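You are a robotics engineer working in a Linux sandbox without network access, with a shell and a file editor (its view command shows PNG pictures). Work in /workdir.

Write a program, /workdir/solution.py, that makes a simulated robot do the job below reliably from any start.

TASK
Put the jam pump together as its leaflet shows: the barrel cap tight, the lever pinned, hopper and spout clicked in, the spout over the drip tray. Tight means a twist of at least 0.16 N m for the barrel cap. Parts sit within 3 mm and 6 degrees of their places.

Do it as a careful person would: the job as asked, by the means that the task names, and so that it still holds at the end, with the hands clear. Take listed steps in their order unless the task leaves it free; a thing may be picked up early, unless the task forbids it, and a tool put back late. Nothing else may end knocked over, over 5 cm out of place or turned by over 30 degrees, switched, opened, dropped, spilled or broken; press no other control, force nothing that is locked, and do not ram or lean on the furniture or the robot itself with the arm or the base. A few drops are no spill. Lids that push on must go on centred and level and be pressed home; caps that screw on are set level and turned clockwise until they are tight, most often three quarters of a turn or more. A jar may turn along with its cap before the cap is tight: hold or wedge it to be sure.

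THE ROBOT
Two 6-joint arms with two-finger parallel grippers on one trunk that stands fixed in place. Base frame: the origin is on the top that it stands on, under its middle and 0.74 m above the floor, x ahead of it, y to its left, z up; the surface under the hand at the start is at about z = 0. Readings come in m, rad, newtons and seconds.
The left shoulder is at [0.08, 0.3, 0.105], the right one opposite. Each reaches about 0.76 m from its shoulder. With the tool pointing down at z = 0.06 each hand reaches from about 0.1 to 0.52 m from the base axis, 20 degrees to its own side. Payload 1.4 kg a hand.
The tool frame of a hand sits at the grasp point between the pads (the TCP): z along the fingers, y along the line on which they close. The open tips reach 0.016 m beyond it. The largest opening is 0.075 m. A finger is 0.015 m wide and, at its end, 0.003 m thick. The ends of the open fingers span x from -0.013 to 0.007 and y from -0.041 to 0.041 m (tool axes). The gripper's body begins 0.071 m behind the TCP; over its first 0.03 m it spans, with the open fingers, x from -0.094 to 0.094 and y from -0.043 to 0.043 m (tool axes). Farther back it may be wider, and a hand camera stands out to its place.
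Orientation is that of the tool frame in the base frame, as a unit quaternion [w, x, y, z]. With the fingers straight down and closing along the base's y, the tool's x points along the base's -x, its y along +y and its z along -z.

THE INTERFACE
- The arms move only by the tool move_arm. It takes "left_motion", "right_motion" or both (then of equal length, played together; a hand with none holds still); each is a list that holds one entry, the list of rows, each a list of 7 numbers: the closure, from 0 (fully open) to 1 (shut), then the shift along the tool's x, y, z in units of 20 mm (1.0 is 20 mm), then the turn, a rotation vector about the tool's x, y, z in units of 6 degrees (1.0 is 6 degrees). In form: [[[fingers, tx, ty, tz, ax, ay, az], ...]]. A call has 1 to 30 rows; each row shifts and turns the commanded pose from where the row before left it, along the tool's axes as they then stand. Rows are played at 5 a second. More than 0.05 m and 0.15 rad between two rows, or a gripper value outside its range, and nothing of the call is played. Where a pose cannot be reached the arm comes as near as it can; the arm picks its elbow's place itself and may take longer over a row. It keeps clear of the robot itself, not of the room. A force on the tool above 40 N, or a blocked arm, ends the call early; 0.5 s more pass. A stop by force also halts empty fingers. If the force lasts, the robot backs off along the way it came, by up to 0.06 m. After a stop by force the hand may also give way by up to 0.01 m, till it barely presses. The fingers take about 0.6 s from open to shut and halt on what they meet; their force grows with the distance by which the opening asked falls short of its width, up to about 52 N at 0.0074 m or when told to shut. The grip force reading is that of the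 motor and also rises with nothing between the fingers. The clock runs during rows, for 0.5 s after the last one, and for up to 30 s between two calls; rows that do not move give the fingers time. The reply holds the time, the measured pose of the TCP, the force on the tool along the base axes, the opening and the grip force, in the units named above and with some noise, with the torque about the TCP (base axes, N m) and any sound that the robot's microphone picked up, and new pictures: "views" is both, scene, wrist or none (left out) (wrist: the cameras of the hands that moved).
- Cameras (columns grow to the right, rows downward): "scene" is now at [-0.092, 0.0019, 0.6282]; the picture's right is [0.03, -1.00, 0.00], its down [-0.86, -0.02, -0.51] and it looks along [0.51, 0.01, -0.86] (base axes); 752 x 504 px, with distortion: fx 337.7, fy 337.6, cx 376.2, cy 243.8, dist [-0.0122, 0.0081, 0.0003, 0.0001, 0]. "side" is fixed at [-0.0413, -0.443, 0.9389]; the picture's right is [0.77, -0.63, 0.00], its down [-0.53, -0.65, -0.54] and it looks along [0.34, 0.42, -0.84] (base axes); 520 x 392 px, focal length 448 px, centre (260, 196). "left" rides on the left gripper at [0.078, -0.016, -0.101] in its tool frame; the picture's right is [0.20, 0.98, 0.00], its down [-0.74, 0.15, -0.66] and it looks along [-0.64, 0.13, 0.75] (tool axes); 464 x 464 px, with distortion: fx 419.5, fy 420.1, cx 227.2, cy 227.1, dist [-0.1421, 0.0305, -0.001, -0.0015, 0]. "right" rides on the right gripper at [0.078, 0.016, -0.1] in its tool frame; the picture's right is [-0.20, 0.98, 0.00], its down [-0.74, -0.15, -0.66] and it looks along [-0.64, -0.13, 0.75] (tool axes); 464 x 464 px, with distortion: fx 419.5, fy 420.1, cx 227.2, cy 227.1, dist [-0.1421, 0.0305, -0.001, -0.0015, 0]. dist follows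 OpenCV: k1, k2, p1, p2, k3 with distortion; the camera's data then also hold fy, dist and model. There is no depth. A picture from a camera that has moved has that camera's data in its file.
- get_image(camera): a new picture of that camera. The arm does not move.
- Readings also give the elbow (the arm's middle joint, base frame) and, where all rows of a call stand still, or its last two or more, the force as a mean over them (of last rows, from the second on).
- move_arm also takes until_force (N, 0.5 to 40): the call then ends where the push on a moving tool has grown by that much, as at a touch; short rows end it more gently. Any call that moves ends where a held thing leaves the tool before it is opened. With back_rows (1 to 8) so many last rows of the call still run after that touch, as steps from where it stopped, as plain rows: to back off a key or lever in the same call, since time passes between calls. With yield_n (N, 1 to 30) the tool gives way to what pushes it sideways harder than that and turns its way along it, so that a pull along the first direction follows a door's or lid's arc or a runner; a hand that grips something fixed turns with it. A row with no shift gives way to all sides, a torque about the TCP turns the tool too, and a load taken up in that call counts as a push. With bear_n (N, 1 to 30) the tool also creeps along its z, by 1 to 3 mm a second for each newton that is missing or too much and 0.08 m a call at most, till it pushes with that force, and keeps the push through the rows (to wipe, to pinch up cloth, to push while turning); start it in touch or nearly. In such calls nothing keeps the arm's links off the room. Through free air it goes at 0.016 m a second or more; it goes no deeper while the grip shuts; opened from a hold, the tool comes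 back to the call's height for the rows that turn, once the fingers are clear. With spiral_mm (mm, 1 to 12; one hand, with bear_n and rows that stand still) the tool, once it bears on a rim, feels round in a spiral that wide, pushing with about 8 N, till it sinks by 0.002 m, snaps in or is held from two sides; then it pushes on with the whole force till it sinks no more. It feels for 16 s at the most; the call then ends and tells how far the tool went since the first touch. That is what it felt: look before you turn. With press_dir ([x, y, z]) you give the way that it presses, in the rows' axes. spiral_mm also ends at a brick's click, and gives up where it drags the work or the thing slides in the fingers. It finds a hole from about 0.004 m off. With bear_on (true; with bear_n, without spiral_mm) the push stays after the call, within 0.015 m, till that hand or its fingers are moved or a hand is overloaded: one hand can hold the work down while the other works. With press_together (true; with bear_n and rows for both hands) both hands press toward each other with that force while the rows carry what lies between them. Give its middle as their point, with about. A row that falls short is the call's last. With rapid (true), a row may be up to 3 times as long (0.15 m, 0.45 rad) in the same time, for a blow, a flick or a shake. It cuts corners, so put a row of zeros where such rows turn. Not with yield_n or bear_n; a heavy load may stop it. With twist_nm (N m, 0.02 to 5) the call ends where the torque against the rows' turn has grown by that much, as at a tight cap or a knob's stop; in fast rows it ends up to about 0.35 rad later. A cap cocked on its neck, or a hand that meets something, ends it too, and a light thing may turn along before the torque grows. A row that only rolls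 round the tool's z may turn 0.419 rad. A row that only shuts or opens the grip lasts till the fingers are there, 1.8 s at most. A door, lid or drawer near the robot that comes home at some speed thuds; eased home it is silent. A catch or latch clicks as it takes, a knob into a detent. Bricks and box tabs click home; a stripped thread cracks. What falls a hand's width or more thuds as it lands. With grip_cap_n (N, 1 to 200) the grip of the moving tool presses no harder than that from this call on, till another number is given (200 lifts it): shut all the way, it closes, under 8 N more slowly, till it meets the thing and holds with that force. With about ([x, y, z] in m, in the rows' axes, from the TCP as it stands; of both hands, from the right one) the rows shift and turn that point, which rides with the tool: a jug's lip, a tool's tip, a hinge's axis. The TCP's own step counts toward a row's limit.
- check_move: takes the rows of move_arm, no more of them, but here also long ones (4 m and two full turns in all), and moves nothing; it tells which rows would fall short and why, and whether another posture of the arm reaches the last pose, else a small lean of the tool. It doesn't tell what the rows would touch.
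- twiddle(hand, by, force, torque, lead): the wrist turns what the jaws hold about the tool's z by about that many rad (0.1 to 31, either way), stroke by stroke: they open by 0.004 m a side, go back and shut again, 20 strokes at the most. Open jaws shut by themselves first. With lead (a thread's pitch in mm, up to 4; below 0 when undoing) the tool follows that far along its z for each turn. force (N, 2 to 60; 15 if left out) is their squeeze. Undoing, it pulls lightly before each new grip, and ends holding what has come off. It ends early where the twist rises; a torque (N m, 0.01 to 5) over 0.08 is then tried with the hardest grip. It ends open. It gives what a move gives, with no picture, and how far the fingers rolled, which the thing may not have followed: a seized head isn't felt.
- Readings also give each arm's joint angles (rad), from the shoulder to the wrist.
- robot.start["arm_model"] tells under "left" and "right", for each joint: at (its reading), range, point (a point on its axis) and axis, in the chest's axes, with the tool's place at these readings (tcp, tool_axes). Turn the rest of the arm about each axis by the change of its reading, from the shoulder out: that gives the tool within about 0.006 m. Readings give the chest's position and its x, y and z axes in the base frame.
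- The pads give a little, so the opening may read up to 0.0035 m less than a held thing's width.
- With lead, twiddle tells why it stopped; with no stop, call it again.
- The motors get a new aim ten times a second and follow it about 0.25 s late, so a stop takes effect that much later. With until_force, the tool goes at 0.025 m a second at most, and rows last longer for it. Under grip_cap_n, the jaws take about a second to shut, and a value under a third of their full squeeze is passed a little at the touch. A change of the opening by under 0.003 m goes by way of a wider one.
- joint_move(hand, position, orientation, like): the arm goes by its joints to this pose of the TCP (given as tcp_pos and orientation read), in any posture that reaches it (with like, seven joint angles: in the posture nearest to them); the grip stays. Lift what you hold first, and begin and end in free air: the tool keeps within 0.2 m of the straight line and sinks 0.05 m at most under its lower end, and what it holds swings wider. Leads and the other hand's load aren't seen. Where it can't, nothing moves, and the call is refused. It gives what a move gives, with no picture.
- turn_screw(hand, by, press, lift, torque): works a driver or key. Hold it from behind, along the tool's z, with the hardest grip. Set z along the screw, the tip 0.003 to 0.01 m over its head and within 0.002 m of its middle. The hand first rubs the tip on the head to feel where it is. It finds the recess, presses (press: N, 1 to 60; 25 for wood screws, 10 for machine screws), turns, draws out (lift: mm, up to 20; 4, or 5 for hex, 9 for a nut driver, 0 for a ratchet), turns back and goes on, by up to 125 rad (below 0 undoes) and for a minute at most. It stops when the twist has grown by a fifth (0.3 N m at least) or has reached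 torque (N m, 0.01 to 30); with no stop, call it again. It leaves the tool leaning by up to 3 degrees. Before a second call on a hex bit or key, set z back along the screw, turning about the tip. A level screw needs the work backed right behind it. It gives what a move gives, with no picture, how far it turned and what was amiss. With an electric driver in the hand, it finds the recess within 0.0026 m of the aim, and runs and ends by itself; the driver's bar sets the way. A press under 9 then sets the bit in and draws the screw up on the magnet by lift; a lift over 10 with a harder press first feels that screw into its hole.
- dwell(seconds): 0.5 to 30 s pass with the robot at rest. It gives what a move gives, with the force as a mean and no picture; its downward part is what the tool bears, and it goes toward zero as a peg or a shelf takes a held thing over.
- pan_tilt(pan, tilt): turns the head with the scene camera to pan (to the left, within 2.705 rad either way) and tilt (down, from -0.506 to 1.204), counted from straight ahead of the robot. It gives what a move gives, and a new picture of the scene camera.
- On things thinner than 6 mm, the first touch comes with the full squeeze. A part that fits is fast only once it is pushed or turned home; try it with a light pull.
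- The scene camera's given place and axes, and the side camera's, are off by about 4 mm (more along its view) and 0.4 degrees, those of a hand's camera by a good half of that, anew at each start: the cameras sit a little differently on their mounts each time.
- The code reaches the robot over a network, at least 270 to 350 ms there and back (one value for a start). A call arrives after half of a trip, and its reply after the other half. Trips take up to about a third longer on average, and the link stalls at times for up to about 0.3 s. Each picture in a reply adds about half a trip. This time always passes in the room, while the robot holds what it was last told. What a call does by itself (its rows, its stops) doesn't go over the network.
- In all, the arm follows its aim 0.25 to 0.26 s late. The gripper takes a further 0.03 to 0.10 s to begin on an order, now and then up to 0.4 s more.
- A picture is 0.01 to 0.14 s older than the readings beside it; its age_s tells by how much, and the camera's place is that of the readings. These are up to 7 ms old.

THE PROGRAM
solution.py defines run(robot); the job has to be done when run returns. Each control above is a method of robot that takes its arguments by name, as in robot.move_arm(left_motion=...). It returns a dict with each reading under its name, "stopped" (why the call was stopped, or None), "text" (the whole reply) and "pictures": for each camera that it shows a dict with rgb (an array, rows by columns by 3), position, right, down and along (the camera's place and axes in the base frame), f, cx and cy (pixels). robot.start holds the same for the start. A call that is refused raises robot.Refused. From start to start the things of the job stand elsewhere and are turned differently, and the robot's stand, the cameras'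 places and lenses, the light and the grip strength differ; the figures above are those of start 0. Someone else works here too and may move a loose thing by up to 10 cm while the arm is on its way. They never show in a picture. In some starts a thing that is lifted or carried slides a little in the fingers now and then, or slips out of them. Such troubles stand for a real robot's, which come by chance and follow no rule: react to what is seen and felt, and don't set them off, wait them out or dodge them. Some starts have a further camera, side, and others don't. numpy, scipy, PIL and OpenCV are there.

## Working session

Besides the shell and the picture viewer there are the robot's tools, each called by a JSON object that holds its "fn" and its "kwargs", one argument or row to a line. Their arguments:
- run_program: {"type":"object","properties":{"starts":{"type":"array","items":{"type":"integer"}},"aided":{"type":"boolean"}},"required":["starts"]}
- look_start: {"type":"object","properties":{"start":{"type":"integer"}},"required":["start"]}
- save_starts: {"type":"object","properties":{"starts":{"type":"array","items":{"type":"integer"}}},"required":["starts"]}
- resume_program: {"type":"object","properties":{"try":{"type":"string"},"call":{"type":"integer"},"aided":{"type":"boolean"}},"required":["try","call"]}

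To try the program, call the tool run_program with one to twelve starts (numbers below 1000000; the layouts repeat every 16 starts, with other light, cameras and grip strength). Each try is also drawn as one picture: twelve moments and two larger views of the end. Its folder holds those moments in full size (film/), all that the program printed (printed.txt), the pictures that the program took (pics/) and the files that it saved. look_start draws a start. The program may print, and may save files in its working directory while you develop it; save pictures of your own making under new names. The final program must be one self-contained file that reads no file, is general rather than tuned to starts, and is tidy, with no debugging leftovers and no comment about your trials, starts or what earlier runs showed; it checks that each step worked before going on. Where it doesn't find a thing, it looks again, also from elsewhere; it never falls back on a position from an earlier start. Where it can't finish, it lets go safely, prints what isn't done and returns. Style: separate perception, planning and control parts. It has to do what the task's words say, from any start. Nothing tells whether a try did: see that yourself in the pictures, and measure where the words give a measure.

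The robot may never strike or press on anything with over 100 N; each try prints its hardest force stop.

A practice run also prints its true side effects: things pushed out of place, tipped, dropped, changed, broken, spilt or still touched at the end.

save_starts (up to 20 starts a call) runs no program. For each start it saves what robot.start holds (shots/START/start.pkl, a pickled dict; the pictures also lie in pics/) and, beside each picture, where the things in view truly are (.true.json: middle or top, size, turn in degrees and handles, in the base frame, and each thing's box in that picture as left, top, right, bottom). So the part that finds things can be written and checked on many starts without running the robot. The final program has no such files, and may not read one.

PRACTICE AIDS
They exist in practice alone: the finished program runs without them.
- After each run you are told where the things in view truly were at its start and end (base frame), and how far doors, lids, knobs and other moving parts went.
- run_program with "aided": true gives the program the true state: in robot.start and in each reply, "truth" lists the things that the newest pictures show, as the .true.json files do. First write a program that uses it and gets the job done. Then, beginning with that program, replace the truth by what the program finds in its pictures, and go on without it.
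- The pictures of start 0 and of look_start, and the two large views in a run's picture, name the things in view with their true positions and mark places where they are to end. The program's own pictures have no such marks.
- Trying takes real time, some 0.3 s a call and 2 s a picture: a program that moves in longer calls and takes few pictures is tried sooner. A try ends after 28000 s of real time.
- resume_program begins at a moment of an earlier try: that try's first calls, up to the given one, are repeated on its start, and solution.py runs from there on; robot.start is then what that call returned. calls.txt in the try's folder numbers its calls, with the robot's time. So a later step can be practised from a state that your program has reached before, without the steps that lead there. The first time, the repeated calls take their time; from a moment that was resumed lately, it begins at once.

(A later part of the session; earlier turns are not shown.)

{"fn": "run_program", "kwargs": {
  "starts": [156,157,158,159,160,161,162,163,164,165,166,167],
  "aided": false
}}

```text
start 156: the program ran to its end; ended at 1338 s after 602 calls; force stops 0; side effects: none; picture: runs/028_start156/film.png
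truly, at the start (base frame, m): jam pump base middle [0.383, 0.041, 0.083], turned -88.0 degrees; drip tray middle [0.214, -0.028, 0.009], turned 168.0 degrees; valve ball middle [0.172, 0.2, 0.008], turned -152.0 degrees; valve cage middle [0.172, 0.418, 0.015], turned 3.0 degrees; pump piston middle [0.244, 0.116, 0.04], turned -162.0 degrees; pump lever middle [0.104, -0.113, 0.009], turned 168.0 degrees; hinge pin middle [0.336, -0.208, 0.01], turned -108.0 degrees; hopper lid middle [0.402, 0.375, 0.017], turned 166.0 degrees; barrel cap middle [0.409, -0.12, 0.009], turned 61.0 degrees; filling spout middle [0.283, 0.375, 0.021], turned 107.0 degrees; jam hopper middle [0.362, 0.215, 0.052], turned -100.0 degrees; sliding lid middle [0.364, 0.496, 0.014], turned -90.0 degrees; sliding lid middle [0.264, 0.496, 0.014], turned -90.0 degrees; leaflet middle [0.627, 0.105, 0.133], turned -91.0 degrees; sliding lid middle [0.364, 0.592, 0.014], turned -90.0 degrees; sliding lid middle [0.264, 0.592, 0.014], turned -90.0 degrees
truly, at the end (base frame, m): jam pump base middle [0.383, 0.041, 0.083], turned -88.0 degrees; drip tray middle [0.321, 0.052, 0.02], turned -88.0 degrees; valve ball middle [0.436, 0.094, 0.068], turned -180.0 degrees; valve cage middle [0.436, 0.095, 0.093], turned -9.0 degrees; pump lever middle [0.394, -0.01, 0.149], turned -88.0 degrees; hinge pin middle [0.465, -0.017, 0.149], turned 16.0 degrees; hopper lid middle [0.402, 0.375, 0.017], turned 166.0 degrees; barrel cap middle [0.39, -0.011, 0.108], turned 70.0 degrees; filling spout middle [0.254, 0.462, 0.008], turned 33.0 degrees; jam hopper middle [0.362, 0.215, 0.052], turned -100.0 degrees
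Trying again: the spout is not where it was.
Trying again: there is no way to move the spout.
Trying again: there is no way to move the spout.
Trying again: there is no way to move the spout.
Trying again: there is no way to move the spout.
Trying again: there is no way to move the spout.
Trying again: there is no way to move the spout.
Trying again: there is no way to move the spout.
Stopped, because there is no way to move the spout. Not done: spout, hopper, lid.

start 157: the program ran to its end; ended at 1357 s after 670 calls; force stops 0; side effects: none; picture: runs/028_start157/film.png
truly, at the start (base frame, m): jam pump base middle [0.25, 0.161, 0.083], turned -94.0 degrees; drip tray middle [-0.046, 0.234, 0.009], turned -16.0 degrees; valve ball middle [0.281, 0.426, 0.008], turned 5.0 degrees; valve cage middle [0.098, 0.46, 0.015], turned 5.0 degrees; pump piston middle [0.33, -0.019, 0.04], turned 151.0 degrees; pump lever middle [-0.084, 0.069, 0.009], turned -9.0 degrees; hinge pin middle [0.092, 0.086, 0.01], turned -67.0 degrees; hopper lid middle [0.374, 0.486, 0.017], turned -46.0 degrees; barrel cap middle [0.243, -0.046, 0.009], turned -133.0 degrees; filling spout middle [-0.045, 0.483, 0.021], turned 1.0 degrees; jam hopper middle [0.225, 0.332, 0.052], turned -93.0 degrees; sliding lid middle [0.214, 0.596, 0.014], turned -90.0 degrees; sliding lid middle [0.214, 0.692, 0.014], turned -90.0 degrees; sliding lid middle [0.114, 0.596, 0.014], turned -90.0 degrees; sliding lid middle [0.114, 0.692, 0.014], turned -90.0 degrees; frozen cocoa dough roll middle [0.095, 0.815, 0.024], turned 50.0 degrees
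truly, at the end (base frame, m): jam pump base middle [0.25, 0.161, 0.083], turned -94.0 degrees; drip tray middle [0.188, 0.178, 0.02], turned 86.0 degrees; valve ball middle [0.307, 0.209, 0.068], turned 2.0 degrees; valve cage middle [0.308, 0.209, 0.093], turned -28.0 degrees; pump piston middle [0.252, 0.109, 0.1], turned 161.0 degrees; pump lever middle [0.256, 0.108, 0.149], turned -94.0 degrees; hinge pin middle [0.326, 0.095, 0.149], turned 10.0 degrees; hopper lid middle [0.308, 0.208, 0.192], turned -95.0 degrees; barrel cap middle [0.252, 0.109, 0.108], turned -120.0 degrees; filling spout middle [0.215, 0.178, 0.083], turned -94.0 degrees; jam hopper middle [0.307, 0.209, 0.13], turned -160.0 degrees; leaflet middle [0.486, 0.171, 0.133], turned -91.0 degrees
Trying again: the hopper is not home.
The jam pump is put together.

start 158: the program ran to its end; ended at 1103 s after 605 calls; force stops 0; side effects: none; picture: runs/028_start158/film.png
truly, at the start (base frame, m): jam pump base middle [0.351, 0.024, 0.083], turned -83.0 degrees; drip tray middle [0.138, -0.083, 0.009], turned -66.0 degrees; valve ball middle [0.349, 0.389, 0.008], turned 81.0 degrees; valve cage middle [0.536, 0.297, 0.015], turned 19.0 degrees; pump piston middle [0.363, -0.127, 0.04], turned 170.0 degrees; pump lever middle [0.489, 0.007, 0.009], turned -180.0 degrees; hinge pin middle [0.331, -0.217, 0.01], turned -75.0 degrees; hopper lid middle [0.127, 0.119, 0.017], turned 115.0 degrees; barrel cap middle [0.424, -0.301, 0.009], turned 53.0 degrees; filling spout middle [0.232, 0.256, 0.021], turned -73.0 degrees; jam hopper middle [0.393, 0.219, 0.052], turned 179.0 degrees; sliding lid middle [0.364, 0.446, 0.014], turned -90.0 degrees; sliding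 lid middle [0.264, 0.446, 0.014], turned -90.0 degrees; sliding lid middle [0.364, 0.542, 0.014], turned -90.0 degrees; leaflet middle [0.614, 0.009, 0.133], turned -90.0 degrees; frozen cocoa dough roll middle [0.245, 0.665, 0.024], turned 50.0 degrees
truly, at the end (base frame, m): jam pump base middle [0.351, 0.025, 0.083], turned -83.0 degrees; drip tray middle [0.288, 0.03, 0.02], turned -83.0 degrees; valve ball middle [0.398, 0.084, 0.068], turned 23.0 degrees; valve cage middle [0.398, 0.083, 0.093], turned -5.0 degrees; pump piston middle [0.362, -0.026, 0.1], turned 177.0 degrees; pump lever middle [0.366, -0.025, 0.149], turned -83.0 degrees; hinge pin middle [0.438, -0.026, 0.149], turned 21.0 degrees; hopper lid middle [0.398, 0.083, 0.192], turned 122.0 degrees; barrel cap middle [0.362, -0.027, 0.108], turned 90.0 degrees; filling spout middle [0.314, 0.034, 0.083], turned -82.0 degrees; jam hopper middle [0.398, 0.083, 0.13], turned 156.0 degrees; sliding lid middle [0.264, 0.446, 0.014], turned -90.0 degrees; sliding lid middle [0.364, 0.448, 0.014], turned -90.0 degrees
Trying again: the lever slipped out of the left hand.
The jam pump is put together.

start 159: the program ran to its end; ended at 1829 s after 757 calls; force stops 0; side effects: none; picture: runs/028_start159/film.png
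truly, at the start (base frame, m): jam pump base middle [0.376, -0.38, 0.083], turned -86.0 degrees; drip tray middle [0.347, -0.566, 0.009], turned -80.0 degrees; valve ball middle [0.176, -0.052, 0.008], turned 128.0 degrees; valve cage middle [0.408, -0.094, 0.015], turned 61.0 degrees; pump piston middle [0.133, -0.542, 0.04], turned -79.0 degrees; pump lever middle [0.471, -0.608, 0.009], turned 21.0 degrees; hinge pin middle [0.134, -0.454, 0.01], turned -87.0 degrees; hopper lid middle [0.299, -0.089, 0.017], turned -86.0 degrees; barrel cap middle [0.212, -0.7, 0.009], turned -83.0 degrees; filling spout middle [0.15, -0.22, 0.021], turned 109.0 degrees; jam hopper middle [0.4, -0.21, 0.052], turned -90.0 degrees; tin carrier middle [0.419, 0.37, 0.032], turned -90.0 degrees; locking bar middle [0.505, 0.37, 0.009], turned -90.0 degrees; frozen cocoa dough roll middle [0.245, 0.265, 0.024], turned 50.0 degrees; frozen cocoa dough roll middle [0.245, 0.335, 0.024], turned -20.0 degrees; sliding lid middle [0.364, 0.142, 0.014], turned -90.0 degrees
truly, at the end (base frame, m): jam pump base middle [0.376, -0.38, 0.083], turned -86.0 degrees; drip tray middle [0.312, -0.371, 0.02], turned -86.0 degrees; valve ball middle [0.426, -0.325, 0.068], turned 148.0 degrees; valve cage middle [0.426, -0.325, 0.093], turned 50.0 degrees; pump piston middle [0.384, -0.432, 0.1], turned -30.0 degrees; pump lever middle [0.388, -0.431, 0.149], turned -87.0 degrees; hinge pin middle [0.46, -0.436, 0.149], turned 8.0 degrees; hopper lid middle [0.299, -0.089, 0.017], turned -86.0 degrees; barrel cap middle [0.384, -0.432, 0.108], turned -34.0 degrees; filling spout middle [0.272, -0.293, 0.016], turned -136.0 degrees; jam hopper middle [0.4, -0.21, 0.052], turned -90.0 degrees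; frozen cocoa dough roll middle [0.245, 0.265, 0.024], turned 50.0 degrees; frozen cocoa dough roll middle [0.245, 0.335, 0.024], turned -20.0 degrees
Trying again: the spout slipped out of the right hand.
Trying again: the spout is not where it was.
Trying again: the spout is not where it was.
Trying again: the spout is not where it was.
Trying again: the spout is not where it was.
Trying again: the spout is not where it was.
Trying again: the spout is not where it was.
Trying again: the spout is not where it was.
Stopped, because there is no way to move the spout. Not done: spout, hopper, lid.

start 160: the program ran to its end; ended at 1288 s after 682 calls; force stops 0; side effects: none; picture: runs/028_start160/film.png
truly, at the start (base frame, m): jam pump base middle [0.371, 0.003, 0.083], turned -85.0 degrees; drip tray middle [0.195, 0.117, 0.009], turned -170.0 degrees; valve ball middle [0.475, 0.181, 0.008], turned -167.0 degrees; valve cage middle [0.21, 0.344, 0.015], turned 125.0 degrees; pump piston middle [0.183, 0.005, 0.04], turned -113.0 degrees; pump lever middle [0.462, -0.309, 0.009], turned 100.0 degrees; hinge pin middle [0.274, -0.15, 0.01], turned -84.0 degrees; hopper lid middle [0.386, 0.327, 0.017], turned -109.0 degrees; barrel cap middle [0.253, -0.271, 0.009], turned 104.0 degrees; filling spout middle [0.123, 0.206, 0.021], turned -39.0 degrees; jam hopper middle [0.348, 0.186, 0.052], turned -81.0 degrees; sliding lid middle [0.364, 0.446, 0.014], turned -90.0 degrees; sliding lid middle [0.264, 0.446, 0.014], turned -90.0 degrees; sliding lid middle [0.364, 0.542, 0.014], turned -90.0 degrees; sliding lid middle [0.264, 0.542, 0.014], turned -90.0 degrees; leaflet middle [0.629, 0.02, 0.133], turned -90.0 degrees
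truly, at the end (base frame, m): jam pump base middle [0.371, 0.003, 0.083], turned -85.0 degrees; drip tray middle [0.308, 0.011, 0.02], turned -85.0 degrees; valve ball middle [0.42, 0.06, 0.068], turned -132.0 degrees; valve cage middle [0.42, 0.06, 0.093], turned -175.0 degrees; pump piston middle [0.38, -0.048, 0.1], turned -139.0 degrees; pump lever middle [0.385, -0.048, 0.149], turned -85.0 degrees; hinge pin middle [0.456, -0.05, 0.149], turned 12.0 degrees; hopper lid middle [0.419, 0.06, 0.192], turned -134.0 degrees; barrel cap middle [0.38, -0.048, 0.108], turned 164.0 degrees; filling spout middle [0.334, 0.014, 0.083], turned -86.0 degrees; jam hopper middle [0.42, 0.06, 0.13], turned -90.0 degrees
Trying again: the cage slipped out of the left hand.
Trying again: the piston slipped out of the right hand.
The jam pump is put together.

start 161: the program ran to its end; ended at 1166 s after 608 calls; force stops 0; side effects: none; picture: runs/028_start161/film.png
truly, at the start (base frame, m): jam pump base middle [0.319, 0.053, 0.083], turned -84.0 degrees; drip tray middle [0.127, -0.05, 0.009], turned 101.0 degrees; valve ball middle [0.075, 0.047, 0.008], turned 90.0 degrees; valve cage middle [0.216, 0.415, 0.015], turned 14.0 degrees; pump piston middle [0.306, -0.161, 0.04], turned -83.0 degrees; pump lever middle [0.319, -0.263, 0.009], turned 59.0 degrees; hinge pin middle [0.206, -0.184, 0.01], turned -100.0 degrees; hopper lid middle [0.363, 0.381, 0.017], turned 173.0 degrees; barrel cap middle [0.382, -0.162, 0.009], turned 166.0 degrees; filling spout middle [0.289, 0.268, 0.021], turned -2.0 degrees; jam hopper middle [0.381, 0.231, 0.052], turned -96.0 degrees; sliding lid middle [0.314, 0.496, 0.014], turned -90.0 degrees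; sliding lid middle [0.214, 0.496, 0.014], turned -90.0 degrees; leaflet middle [0.565, 0.015, 0.133], turned -87.0 degrees; sliding lid middle [0.314, 0.592, 0.014], turned -90.0 degrees; sliding lid middle [0.214, 0.592, 0.014], turned -90.0 degrees
truly, at the end (base frame, m): jam pump base middle [0.319, 0.053, 0.083], turned -84.0 degrees; drip tray middle [0.255, 0.059, 0.02], turned 96.0 degrees; valve ball middle [0.366, 0.111, 0.068], turned 176.0 degrees; valve cage middle [0.367, 0.111, 0.093], turned -100.0 degrees; pump piston middle [0.33, 0.002, 0.1], turned -62.0 degrees; pump lever middle [0.334, 0.002, 0.149], turned -83.0 degrees; hinge pin middle [0.405, 0.001, 0.149], turned 20.0 degrees; hopper lid middle [0.367, 0.111, 0.192], turned 120.0 degrees; barrel cap middle [0.329, 0.002, 0.108], turned -154.0 degrees; filling spout middle [0.282, 0.063, 0.083], turned -84.0 degrees; jam hopper middle [0.367, 0.111, 0.13], turned -117.0 degrees
The jam pump is put together.

start 162: the program ran to its end; ended at 1135 s after 604 calls; force stops 0; side effects: none; picture: runs/028_start162/film.png
truly, at the start (base frame, m): jam pump base middle [0.36, 0.02, 0.083], turned -90.0 degrees; drip tray middle [0.227, 0.309, 0.009], turned 31.0 degrees; valve ball middle [0.475, 0.222, 0.008], turned -146.0 degrees; valve cage middle [0.181, 0.059, 0.015], turned 73.0 degrees; pump piston middle [0.166, -0.144, 0.04], turned 157.0 degrees; pump lever middle [0.486, -0.075, 0.009], turned -176.0 degrees; hinge pin middle [0.213, -0.064, 0.01], turned -92.0 degrees; hopper lid middle [0.488, 0.321, 0.017], turned 58.0 degrees; barrel cap middle [0.331, -0.188, 0.009], turned 4.0 degrees; filling spout middle [0.433, -0.161, 0.021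], turned 9.0 degrees; jam hopper middle [0.396, 0.189, 0.052], turned -86.0 degrees; sliding lid middle [0.364, 0.446, 0.014], turned -90.0 degrees; sliding lid middle [0.264, 0.446, 0.014], turned -90.0 degrees; sliding lid middle [0.264, 0.542, 0.014], turned -90.0 degrees; leaflet middle [0.629, 0.02, 0.133], turned -90.0 degrees; frozen cocoa dough roll middle [0.245, 0.665, 0.024], turned 50.0 degrees
truly, at the end (base frame, m): jam pump base middle [0.36, 0.02, 0.083], turned -90.0 degrees; drip tray middle [0.298, 0.034, 0.02], turned -90.0 degrees; valve ball middle [0.414, 0.072, 0.068], turned 1.0 degrees; valve cage middle [0.414, 0.072, 0.093], turned 103.0 degrees; pump piston middle [0.365, -0.032, 0.1], turned -174.0 degrees; pump lever middle [0.369, -0.033, 0.149], turned -89.0 degrees; hinge pin middle [0.44, -0.041, 0.149], turned 14.0 degrees; hopper lid middle [0.415, 0.072, 0.192], turned 28.0 degrees; barrel cap middle [0.365, -0.032, 0.108], turned 37.0 degrees; filling spout middle [0.324, 0.035, 0.083], turned -93.0 degrees; jam hopper middle [0.414, 0.072, 0.13], turned -102.0 degrees
The jam pump is put together.

start 163: the program ran to its end; ended at 1081 s after 607 calls; force stops 0; side effects: none; picture: runs/028_start163/film.png
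truly, at the start (base frame, m): jam pump base middle [0.366, 0.115, 0.083], turned -87.0 degrees; drip tray middle [0.105, 0.12, 0.009], turned 85.0 degrees; valve ball middle [0.188, 0.1, 0.008], turned 78.0 degrees; valve cage middle [0.227, 0.203, 0.015], turned 3.0 degrees; pump piston middle [0.181, -0.129, 0.04], turned -157.0 degrees; pump lever middle [0.428, -0.149, 0.009], turned -139.0 degrees; hinge pin middle [0.283, -0.064, 0.01], turned -86.0 degrees; hopper lid middle [0.368, 0.423, 0.017], turned 14.0 degrees; barrel cap middle [0.317, -0.246, 0.009], turned 104.0 degrees; filling spout middle [0.151, 0.292, 0.021], turned -35.0 degrees; jam hopper middle [0.433, 0.291, 0.052], turned 161.0 degrees; sliding lid middle [0.364, 0.546, 0.014], turned -90.0 degrees; leaflet middle [0.629, 0.12, 0.133], turned -90.0 degrees; sliding lid middle [0.264, 0.546, 0.014], turned -90.0 degrees; sliding lid middle [0.364, 0.642, 0.014], turned -90.0 degrees; sliding lid middle [0.264, 0.642, 0.014], turned -90.0 degrees
truly, at the end (base frame, m): jam pump base middle [0.365, 0.115, 0.083], turned -87.0 degrees; drip tray middle [0.301, 0.125, 0.02], turned 93.0 degrees; valve ball middle [0.418, 0.17, 0.068], turned 130.0 degrees; valve cage middle [0.417, 0.17, 0.093], turned -24.0 degrees; pump piston middle [0.373, 0.063, 0.1], turned -124.0 degrees; pump lever middle [0.378, 0.063, 0.149], turned -86.0 degrees; hinge pin middle [0.448, 0.058, 0.149], turned 17.0 degrees; hopper lid middle [0.417, 0.169, 0.192], turned -28.0 degrees; barrel cap middle [0.373, 0.064, 0.108], turned 137.0 degrees; filling spout middle [0.329, 0.128, 0.083], turned -87.0 degrees; jam hopper middle [0.417, 0.17, 0.13], turned 150.0 degrees
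Trying again: the lever is not home.
The jam pump is put together.

start 164: the program ran to its end; ended at 1104 s after 590 calls; force stops 0; side effects: none; picture: runs/028_start164/film.png
truly, at the start (base frame, m): jam pump base middle [0.36, 0.02, 0.083], turned -90.0 degrees; drip tray middle [0.103, -0.054, 0.009], turned -92.0 degrees; valve ball middle [0.212, 0.084, 0.008], turned 40.0 degrees; valve cage middle [0.225, 0.342, 0.015], turned 75.0 degrees; pump piston middle [0.358, -0.135, 0.04], turned -102.0 degrees; pump lever middle [0.487, -0.081, 0.009], turned -1.0 degrees; hinge pin middle [0.195, -0.186, 0.01], turned -119.0 degrees; hopper lid middle [0.381, 0.331, 0.017], turned -164.0 degrees; barrel cap middle [0.38, -0.262, 0.009], turned 63.0 degrees; filling spout middle [0.15, 0.168, 0.021], turned 139.0 degrees; jam hopper middle [0.462, 0.187, 0.052], turned 171.0 degrees; sliding lid middle [0.364, 0.446, 0.014], turned -90.0 degrees; sliding lid middle [0.264, 0.446, 0.014], turned -90.0 degrees; sliding lid middle [0.364, 0.542, 0.014], turned -90.0 degrees; sliding lid middle [0.264, 0.542, 0.014], turned -90.0 degrees; leaflet middle [0.629, 0.02, 0.133], turned -90.0 degrees
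truly, at the end (base frame, m): jam pump base middle [0.36, 0.02, 0.083], turned -90.0 degrees; drip tray middle [0.298, 0.034, 0.02], turned -90.0 degrees; valve cage middle [0.414, 0.072, 0.093], turned -15.0 degrees; pump piston middle [0.365, -0.032, 0.1], turned -87.0 degrees; pump lever middle [0.37, -0.032, 0.149], turned -90.0 degrees; hinge pin middle [0.44, -0.041, 0.149], turned 14.0 degrees; hopper lid middle [0.414, 0.071, 0.192], turned 166.0 degrees; barrel cap middle [0.365, -0.032, 0.108], turned 96.0 degrees; filling spout middle [0.324, 0.034, 0.083], turned -90.0 degrees; jam hopper middle [0.414, 0.072, 0.13], turned 156.0 degrees
The jam pump is put together.

start 165: the program ran to its end; ended at 1330 s after 660 calls; force stops 0; side effects: none; picture: runs/028_start165/film.png
truly, at the start (base frame, m): jam pump base middle [0.391, -0.074, 0.083], turned -99.0 degrees; drip tray middle [0.194, -0.133, 0.009], turned -123.0 degrees; valve ball middle [0.18, 0.213, 0.008], turned -154.0 degrees; valve cage middle [0.432, 0.319, 0.015], turned 171.0 degrees; pump piston middle [0.16, -0.033, 0.04], turned 21.0 degrees; pump lever middle [0.455, -0.319, 0.009], turned 13.0 degrees; hinge pin middle [0.253, -0.252, 0.01], turned -128.0 degrees; hopper lid middle [0.179, 0.114, 0.017], turned 113.0 degrees; barrel cap middle [0.373, -0.298, 0.009], turned 170.0 degrees; filling spout middle [0.528, 0.196, 0.021], turned 70.0 degrees; jam hopper middle [0.399, 0.155, 0.052], turned 93.0 degrees; sliding lid middle [0.364, 0.346, 0.014], turned -90.0 degrees; sliding lid middle [0.264, 0.346, 0.014], turned -90.0 degrees; sliding lid middle [0.364, 0.442, 0.014], turned -90.0 degrees; sliding lid middle [0.264, 0.442, 0.014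], turned -90.0 degrees; leaflet middle [0.622, -0.095, 0.133], turned -90.0 degrees
truly, at the end (base frame, m): jam pump base middle [0.391, -0.074, 0.083], turned -99.0 degrees; drip tray middle [0.332, -0.052, 0.02], turned -99.0 degrees; valve ball middle [0.452, -0.031, 0.068], turned 170.0 degrees; valve cage middle [0.453, -0.031, 0.093], turned 117.0 degrees; pump piston middle [0.388, -0.126, 0.1], turned -18.0 degrees; pump lever middle [0.393, -0.127, 0.149], turned -99.0 degrees; hinge pin middle [0.46, -0.147, 0.149], turned -4.0 degrees; hopper lid middle [0.453, -0.031, 0.192], turned 75.0 degrees; barrel cap middle [0.388, -0.126, 0.108], turned -153.0 degrees; filling spout middle [0.358, -0.054, 0.083], turned -100.0 degrees; jam hopper middle [0.453, -0.031, 0.13], turned 51.0 degrees; sliding lid middle [0.264, 0.346, 0.014], turned -90.0 degrees; sliding lid middle [0.364, 0.346, 0.014], turned -90.0 degrees
Trying again: the spout slipped out of the left hand.
The jam pump is put together.

start 166: the program ran to its end; ended at 1098 s after 580 calls; force stops 0; side effects: none; picture: runs/028_start166/film.png
truly, at the start (base frame, m): jam pump base middle [0.401, -0.093, 0.083], turned -80.0 degrees; drip tray middle [0.18, -0.162, 0.009], turned -137.0 degrees; valve ball middle [0.289, 0.204, 0.008], turned 51.0 degrees; valve cage middle [0.105, 0.128, 0.015], turned 84.0 degrees; pump piston middle [0.24, 0.047, 0.04], turned 71.0 degrees; pump lever middle [0.456, -0.363, 0.009], turned 12.0 degrees; hinge pin middle [0.25, -0.314, 0.01], turned -86.0 degrees; hopper lid middle [0.392, 0.221, 0.017], turned -98.0 degrees; barrel cap middle [0.281, -0.432, 0.009], turned -2.0 degrees; filling spout middle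 [0.144, 0.036, 0.021], turned -120.0 degrees; jam hopper middle [0.395, 0.095, 0.052], turned -94.0 degrees; sliding lid middle [0.364, 0.346, 0.014], turned -90.0 degrees; sliding lid middle [0.264, 0.346, 0.014], turned -90.0 degrees; sliding lid middle [0.364, 0.442, 0.014], turned -90.0 degrees; sliding lid middle [0.264, 0.442, 0.014], turned -90.0 degrees; leaflet middle [0.629, -0.08, 0.133], turned -90.0 degrees
truly, at the end (base frame, m): jam pump base middle [0.401, -0.093, 0.083], turned -80.0 degrees; drip tray middle [0.337, -0.09, 0.02], turned -80.0 degrees; valve cage middle [0.446, -0.034, 0.093], turned 18.0 degrees; pump piston middle [0.415, -0.144, 0.1], turned 37.0 degrees; pump lever middle [0.419, -0.143, 0.149], turned -80.0 degrees; hinge pin middle [0.49, -0.14, 0.149], turned 14.0 degrees; hopper lid middle [0.447, -0.033, 0.192], turned -118.0 degrees; barrel cap middle [0.415, -0.144, 0.108], turned 56.0 degrees; filling spout middle [0.364, -0.084, 0.083], turned -84.0 degrees; jam hopper middle [0.446, -0.033, 0.13], turned -114.0 degrees; sliding lid middle [0.364, 0.346, 0.014], turned -90.0 degrees; sliding lid middle [0.264, 0.346, 0.014], turned -90.0 degrees; sliding lid middle [0.364, 0.442, 0.014], turned -90.0 degrees; sliding lid middle [0.264, 0.442, 0.014], turned -90.0 degrees
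The jam pump is put together.

start 167: the program ran to its end; ended at 1191 s after 646 calls; force stops 0; side effects: none; picture: runs/028_start167/film.png
truly, at the start (base frame, m): jam pump base middle [0.36, 0.02, 0.083], turned -90.0 degrees; drip tray middle [0.18, 0.039, 0.009], turned 103.0 degrees; valve ball middle [0.369, 0.309, 0.008], turned 92.0 degrees; valve cage middle [0.493, 0.105, 0.015], turned -10.0 degrees; pump piston middle [0.119, -0.096, 0.04], turned -150.0 degrees; pump lever middle [0.419, -0.23, 0.009], turned -154.0 degrees; hinge pin middle [0.31, -0.201, 0.01], turned -80.0 degrees; hopper lid middle [0.179, 0.279, 0.017], turned -99.0 degrees; barrel cap middle [0.17, -0.219, 0.009], turned -39.0 degrees; filling spout middle [0.494, 0.225, 0.021], turned 173.0 degrees; jam hopper middle [0.415, 0.197, 0.052], turned -88.0 degrees; sliding lid middle [0.364, 0.446, 0.014], turned -90.0 degrees; sliding lid middle [0.264, 0.446, 0.014], turned -90.0 degrees; sliding lid middle [0.364, 0.542, 0.014], turned -90.0 degrees; sliding lid middle [0.264, 0.542, 0.014], turned -90.0 degrees; leaflet middle [0.628, 0.042, 0.133], turned -90.0 degrees
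truly, at the end (base frame, m): jam pump base middle [0.36, 0.02, 0.083], turned -90.0 degrees; drip tray middle [0.298, 0.034, 0.02], turned 90.0 degrees; valve cage middle [0.413, 0.072, 0.093], turned -26.0 degrees; pump piston middle [0.365, -0.032, 0.1], turned -105.0 degrees; pump lever middle [0.37, -0.033, 0.149], turned -89.0 degrees; hinge pin middle [0.44, -0.041, 0.149], turned 13.0 degrees; hopper lid middle [0.415, 0.072, 0.192], turned -113.0 degrees; barrel cap middle [0.365, -0.032, 0.108], turned 36.0 degrees; filling spout middle [0.324, 0.034, 0.083], turned -90.0 degrees; jam hopper middle [0.414, 0.072, 0.13], turned -104.0 degrees
The jam pump is put together.
```

```bash
cd /workdir && cmp solution.py solution_028.py && echo same && ls runs | tail -30 && wc -l src/*.py
```

```text
same
024_start137
024_start139
024_start141
024_start142
025_start144
025_start145
025_start146
025_start147
025_start148
025_start149
025_start150
025_start151
025_start152
025_start153
025_start154
025_start155
026_start131
027_start131
028_start156
028_start157
028_start158
028_start159
028_start160
028_start161
028_start162
028_start163
028_start164
028_start165
028_start166
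028_start167
    17 src/00_header.py
   190 src/10_geometry.py
   177 src/20_shapes.py
   176 src/22_parts.py
    90 src/24_body.py
   199 src/30_edges.py
   154 src/32_belief.py
   173 src/34_tracking.py
   402 src/36_finding.py
   191 src/40_room.py
   175 src/42_steps.py
   348 src/44_planner.py
   266 src/50_arms.py
   675 src/60_job.py
  3233 total
```

```bash
cd /workdir && ls runs/028_start156 runs/028_start156/film && ls runs/028_start156/pics | tail -40 && cat runs/028_start156/printed.txt && tail -50 runs/028_start156/calls.txt | cut -c1-200
```

```text
runs/028_start156:
calls.txt
film
film.png
pics
printed.txt
solution.py

runs/028_start156/film:
00_0s.png
01_113s.png
02_264s.png
03_589s.png
04_836s.png
05_976s.png
06_1025s.png
07_1118s.png
08_1177s.png
09_1227s.png
10_1275s.png
11_1338s.png
610_left.json
610_left.png
613_left.json
613_left.png
615_left.json
615_left.png
616_scene.json
616_scene.png
618_scene.json
618_scene.png
619_scene.json
619_scene.png
620_scene.json
620_scene.png
623_left.json
623_left.png
625_left.json
625_left.png
627_left.json
627_left.png
629_left.json
629_left.png
630_scene.json
630_scene.png
633_scene.json
633_scene.png
634_scene.json
634_scene.png
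635_scene.json
635_scene.png
638_left.json
638_left.png
640_left.json
640_left.png
643_left.json
643_left.png
645_left.json
645_left.png
647_left.json
647_left.png
Trying again: the spout is not where it was.
Trying again: there is no way to move the spout.
Trying again: there is no way to move the spout.
Trying again: there is no way to move the spout.
Trying again: there is no way to move the spout.
Trying again: there is no way to move the spout.
Trying again: there is no way to move the spout.
Trying again: there is no way to move the spout.
Stopped, because there is no way to move the spout. Not done: spout, hopper, lid.
553 1173.2 s move_arm
554 1174.3 s move_arm
555 1176.5 s pan_tilt
556 1181.8 s move_arm
557 1183.1 s pan_tilt
558 1187.0 s pan_tilt
559 1189.7 s pan_tilt
560 1197.8 s move_arm
561 1199.4 s move_arm
562 1200.4 s move_arm
563 1207.7 s move_arm
564 1208.7 s move_arm
565 1216.1 s move_arm
566 1217.4 s move_arm
567 1218.4 s move_arm
568 1223.4 s move_arm
569 1224.4 s move_arm
570 1226.8 s pan_tilt
571 1231.9 s move_arm
572 1233.2 s pan_tilt
573 1237.3 s pan_tilt
574 1240.0 s pan_tilt
575 1247.9 s move_arm
576 1249.3 s move_arm
577 1250.4 s move_arm
578 1256.0 s move_arm
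579 1257.0 s move_arm
580 1263.7 s move_arm
581 1264.8 s move_arm
582 1271.8 s move_arm
583 1272.9 s move_arm
584 1275.2 s pan_tilt
585 1282.3 s move_arm
586 1283.6 s move_arm
587 1284.9 s pan_tilt
588 1288.9 s pan_tilt
589 1291.6 s pan_tilt
590 1299.4 s move_arm
591 1300.4 s move_arm
592 1301.4 s move_arm
593 1305.4 s move_arm
594 1306.5 s move_arm
595 1316.1 s move_arm
596 1317.7 s move_arm
597 1318.7 s move_arm
598 1322.8 s move_arm
599 1323.8 s move_arm
600 1330.8 s move_arm
601 1331.9 s move_arm
602 1338.2 s move_arm
```

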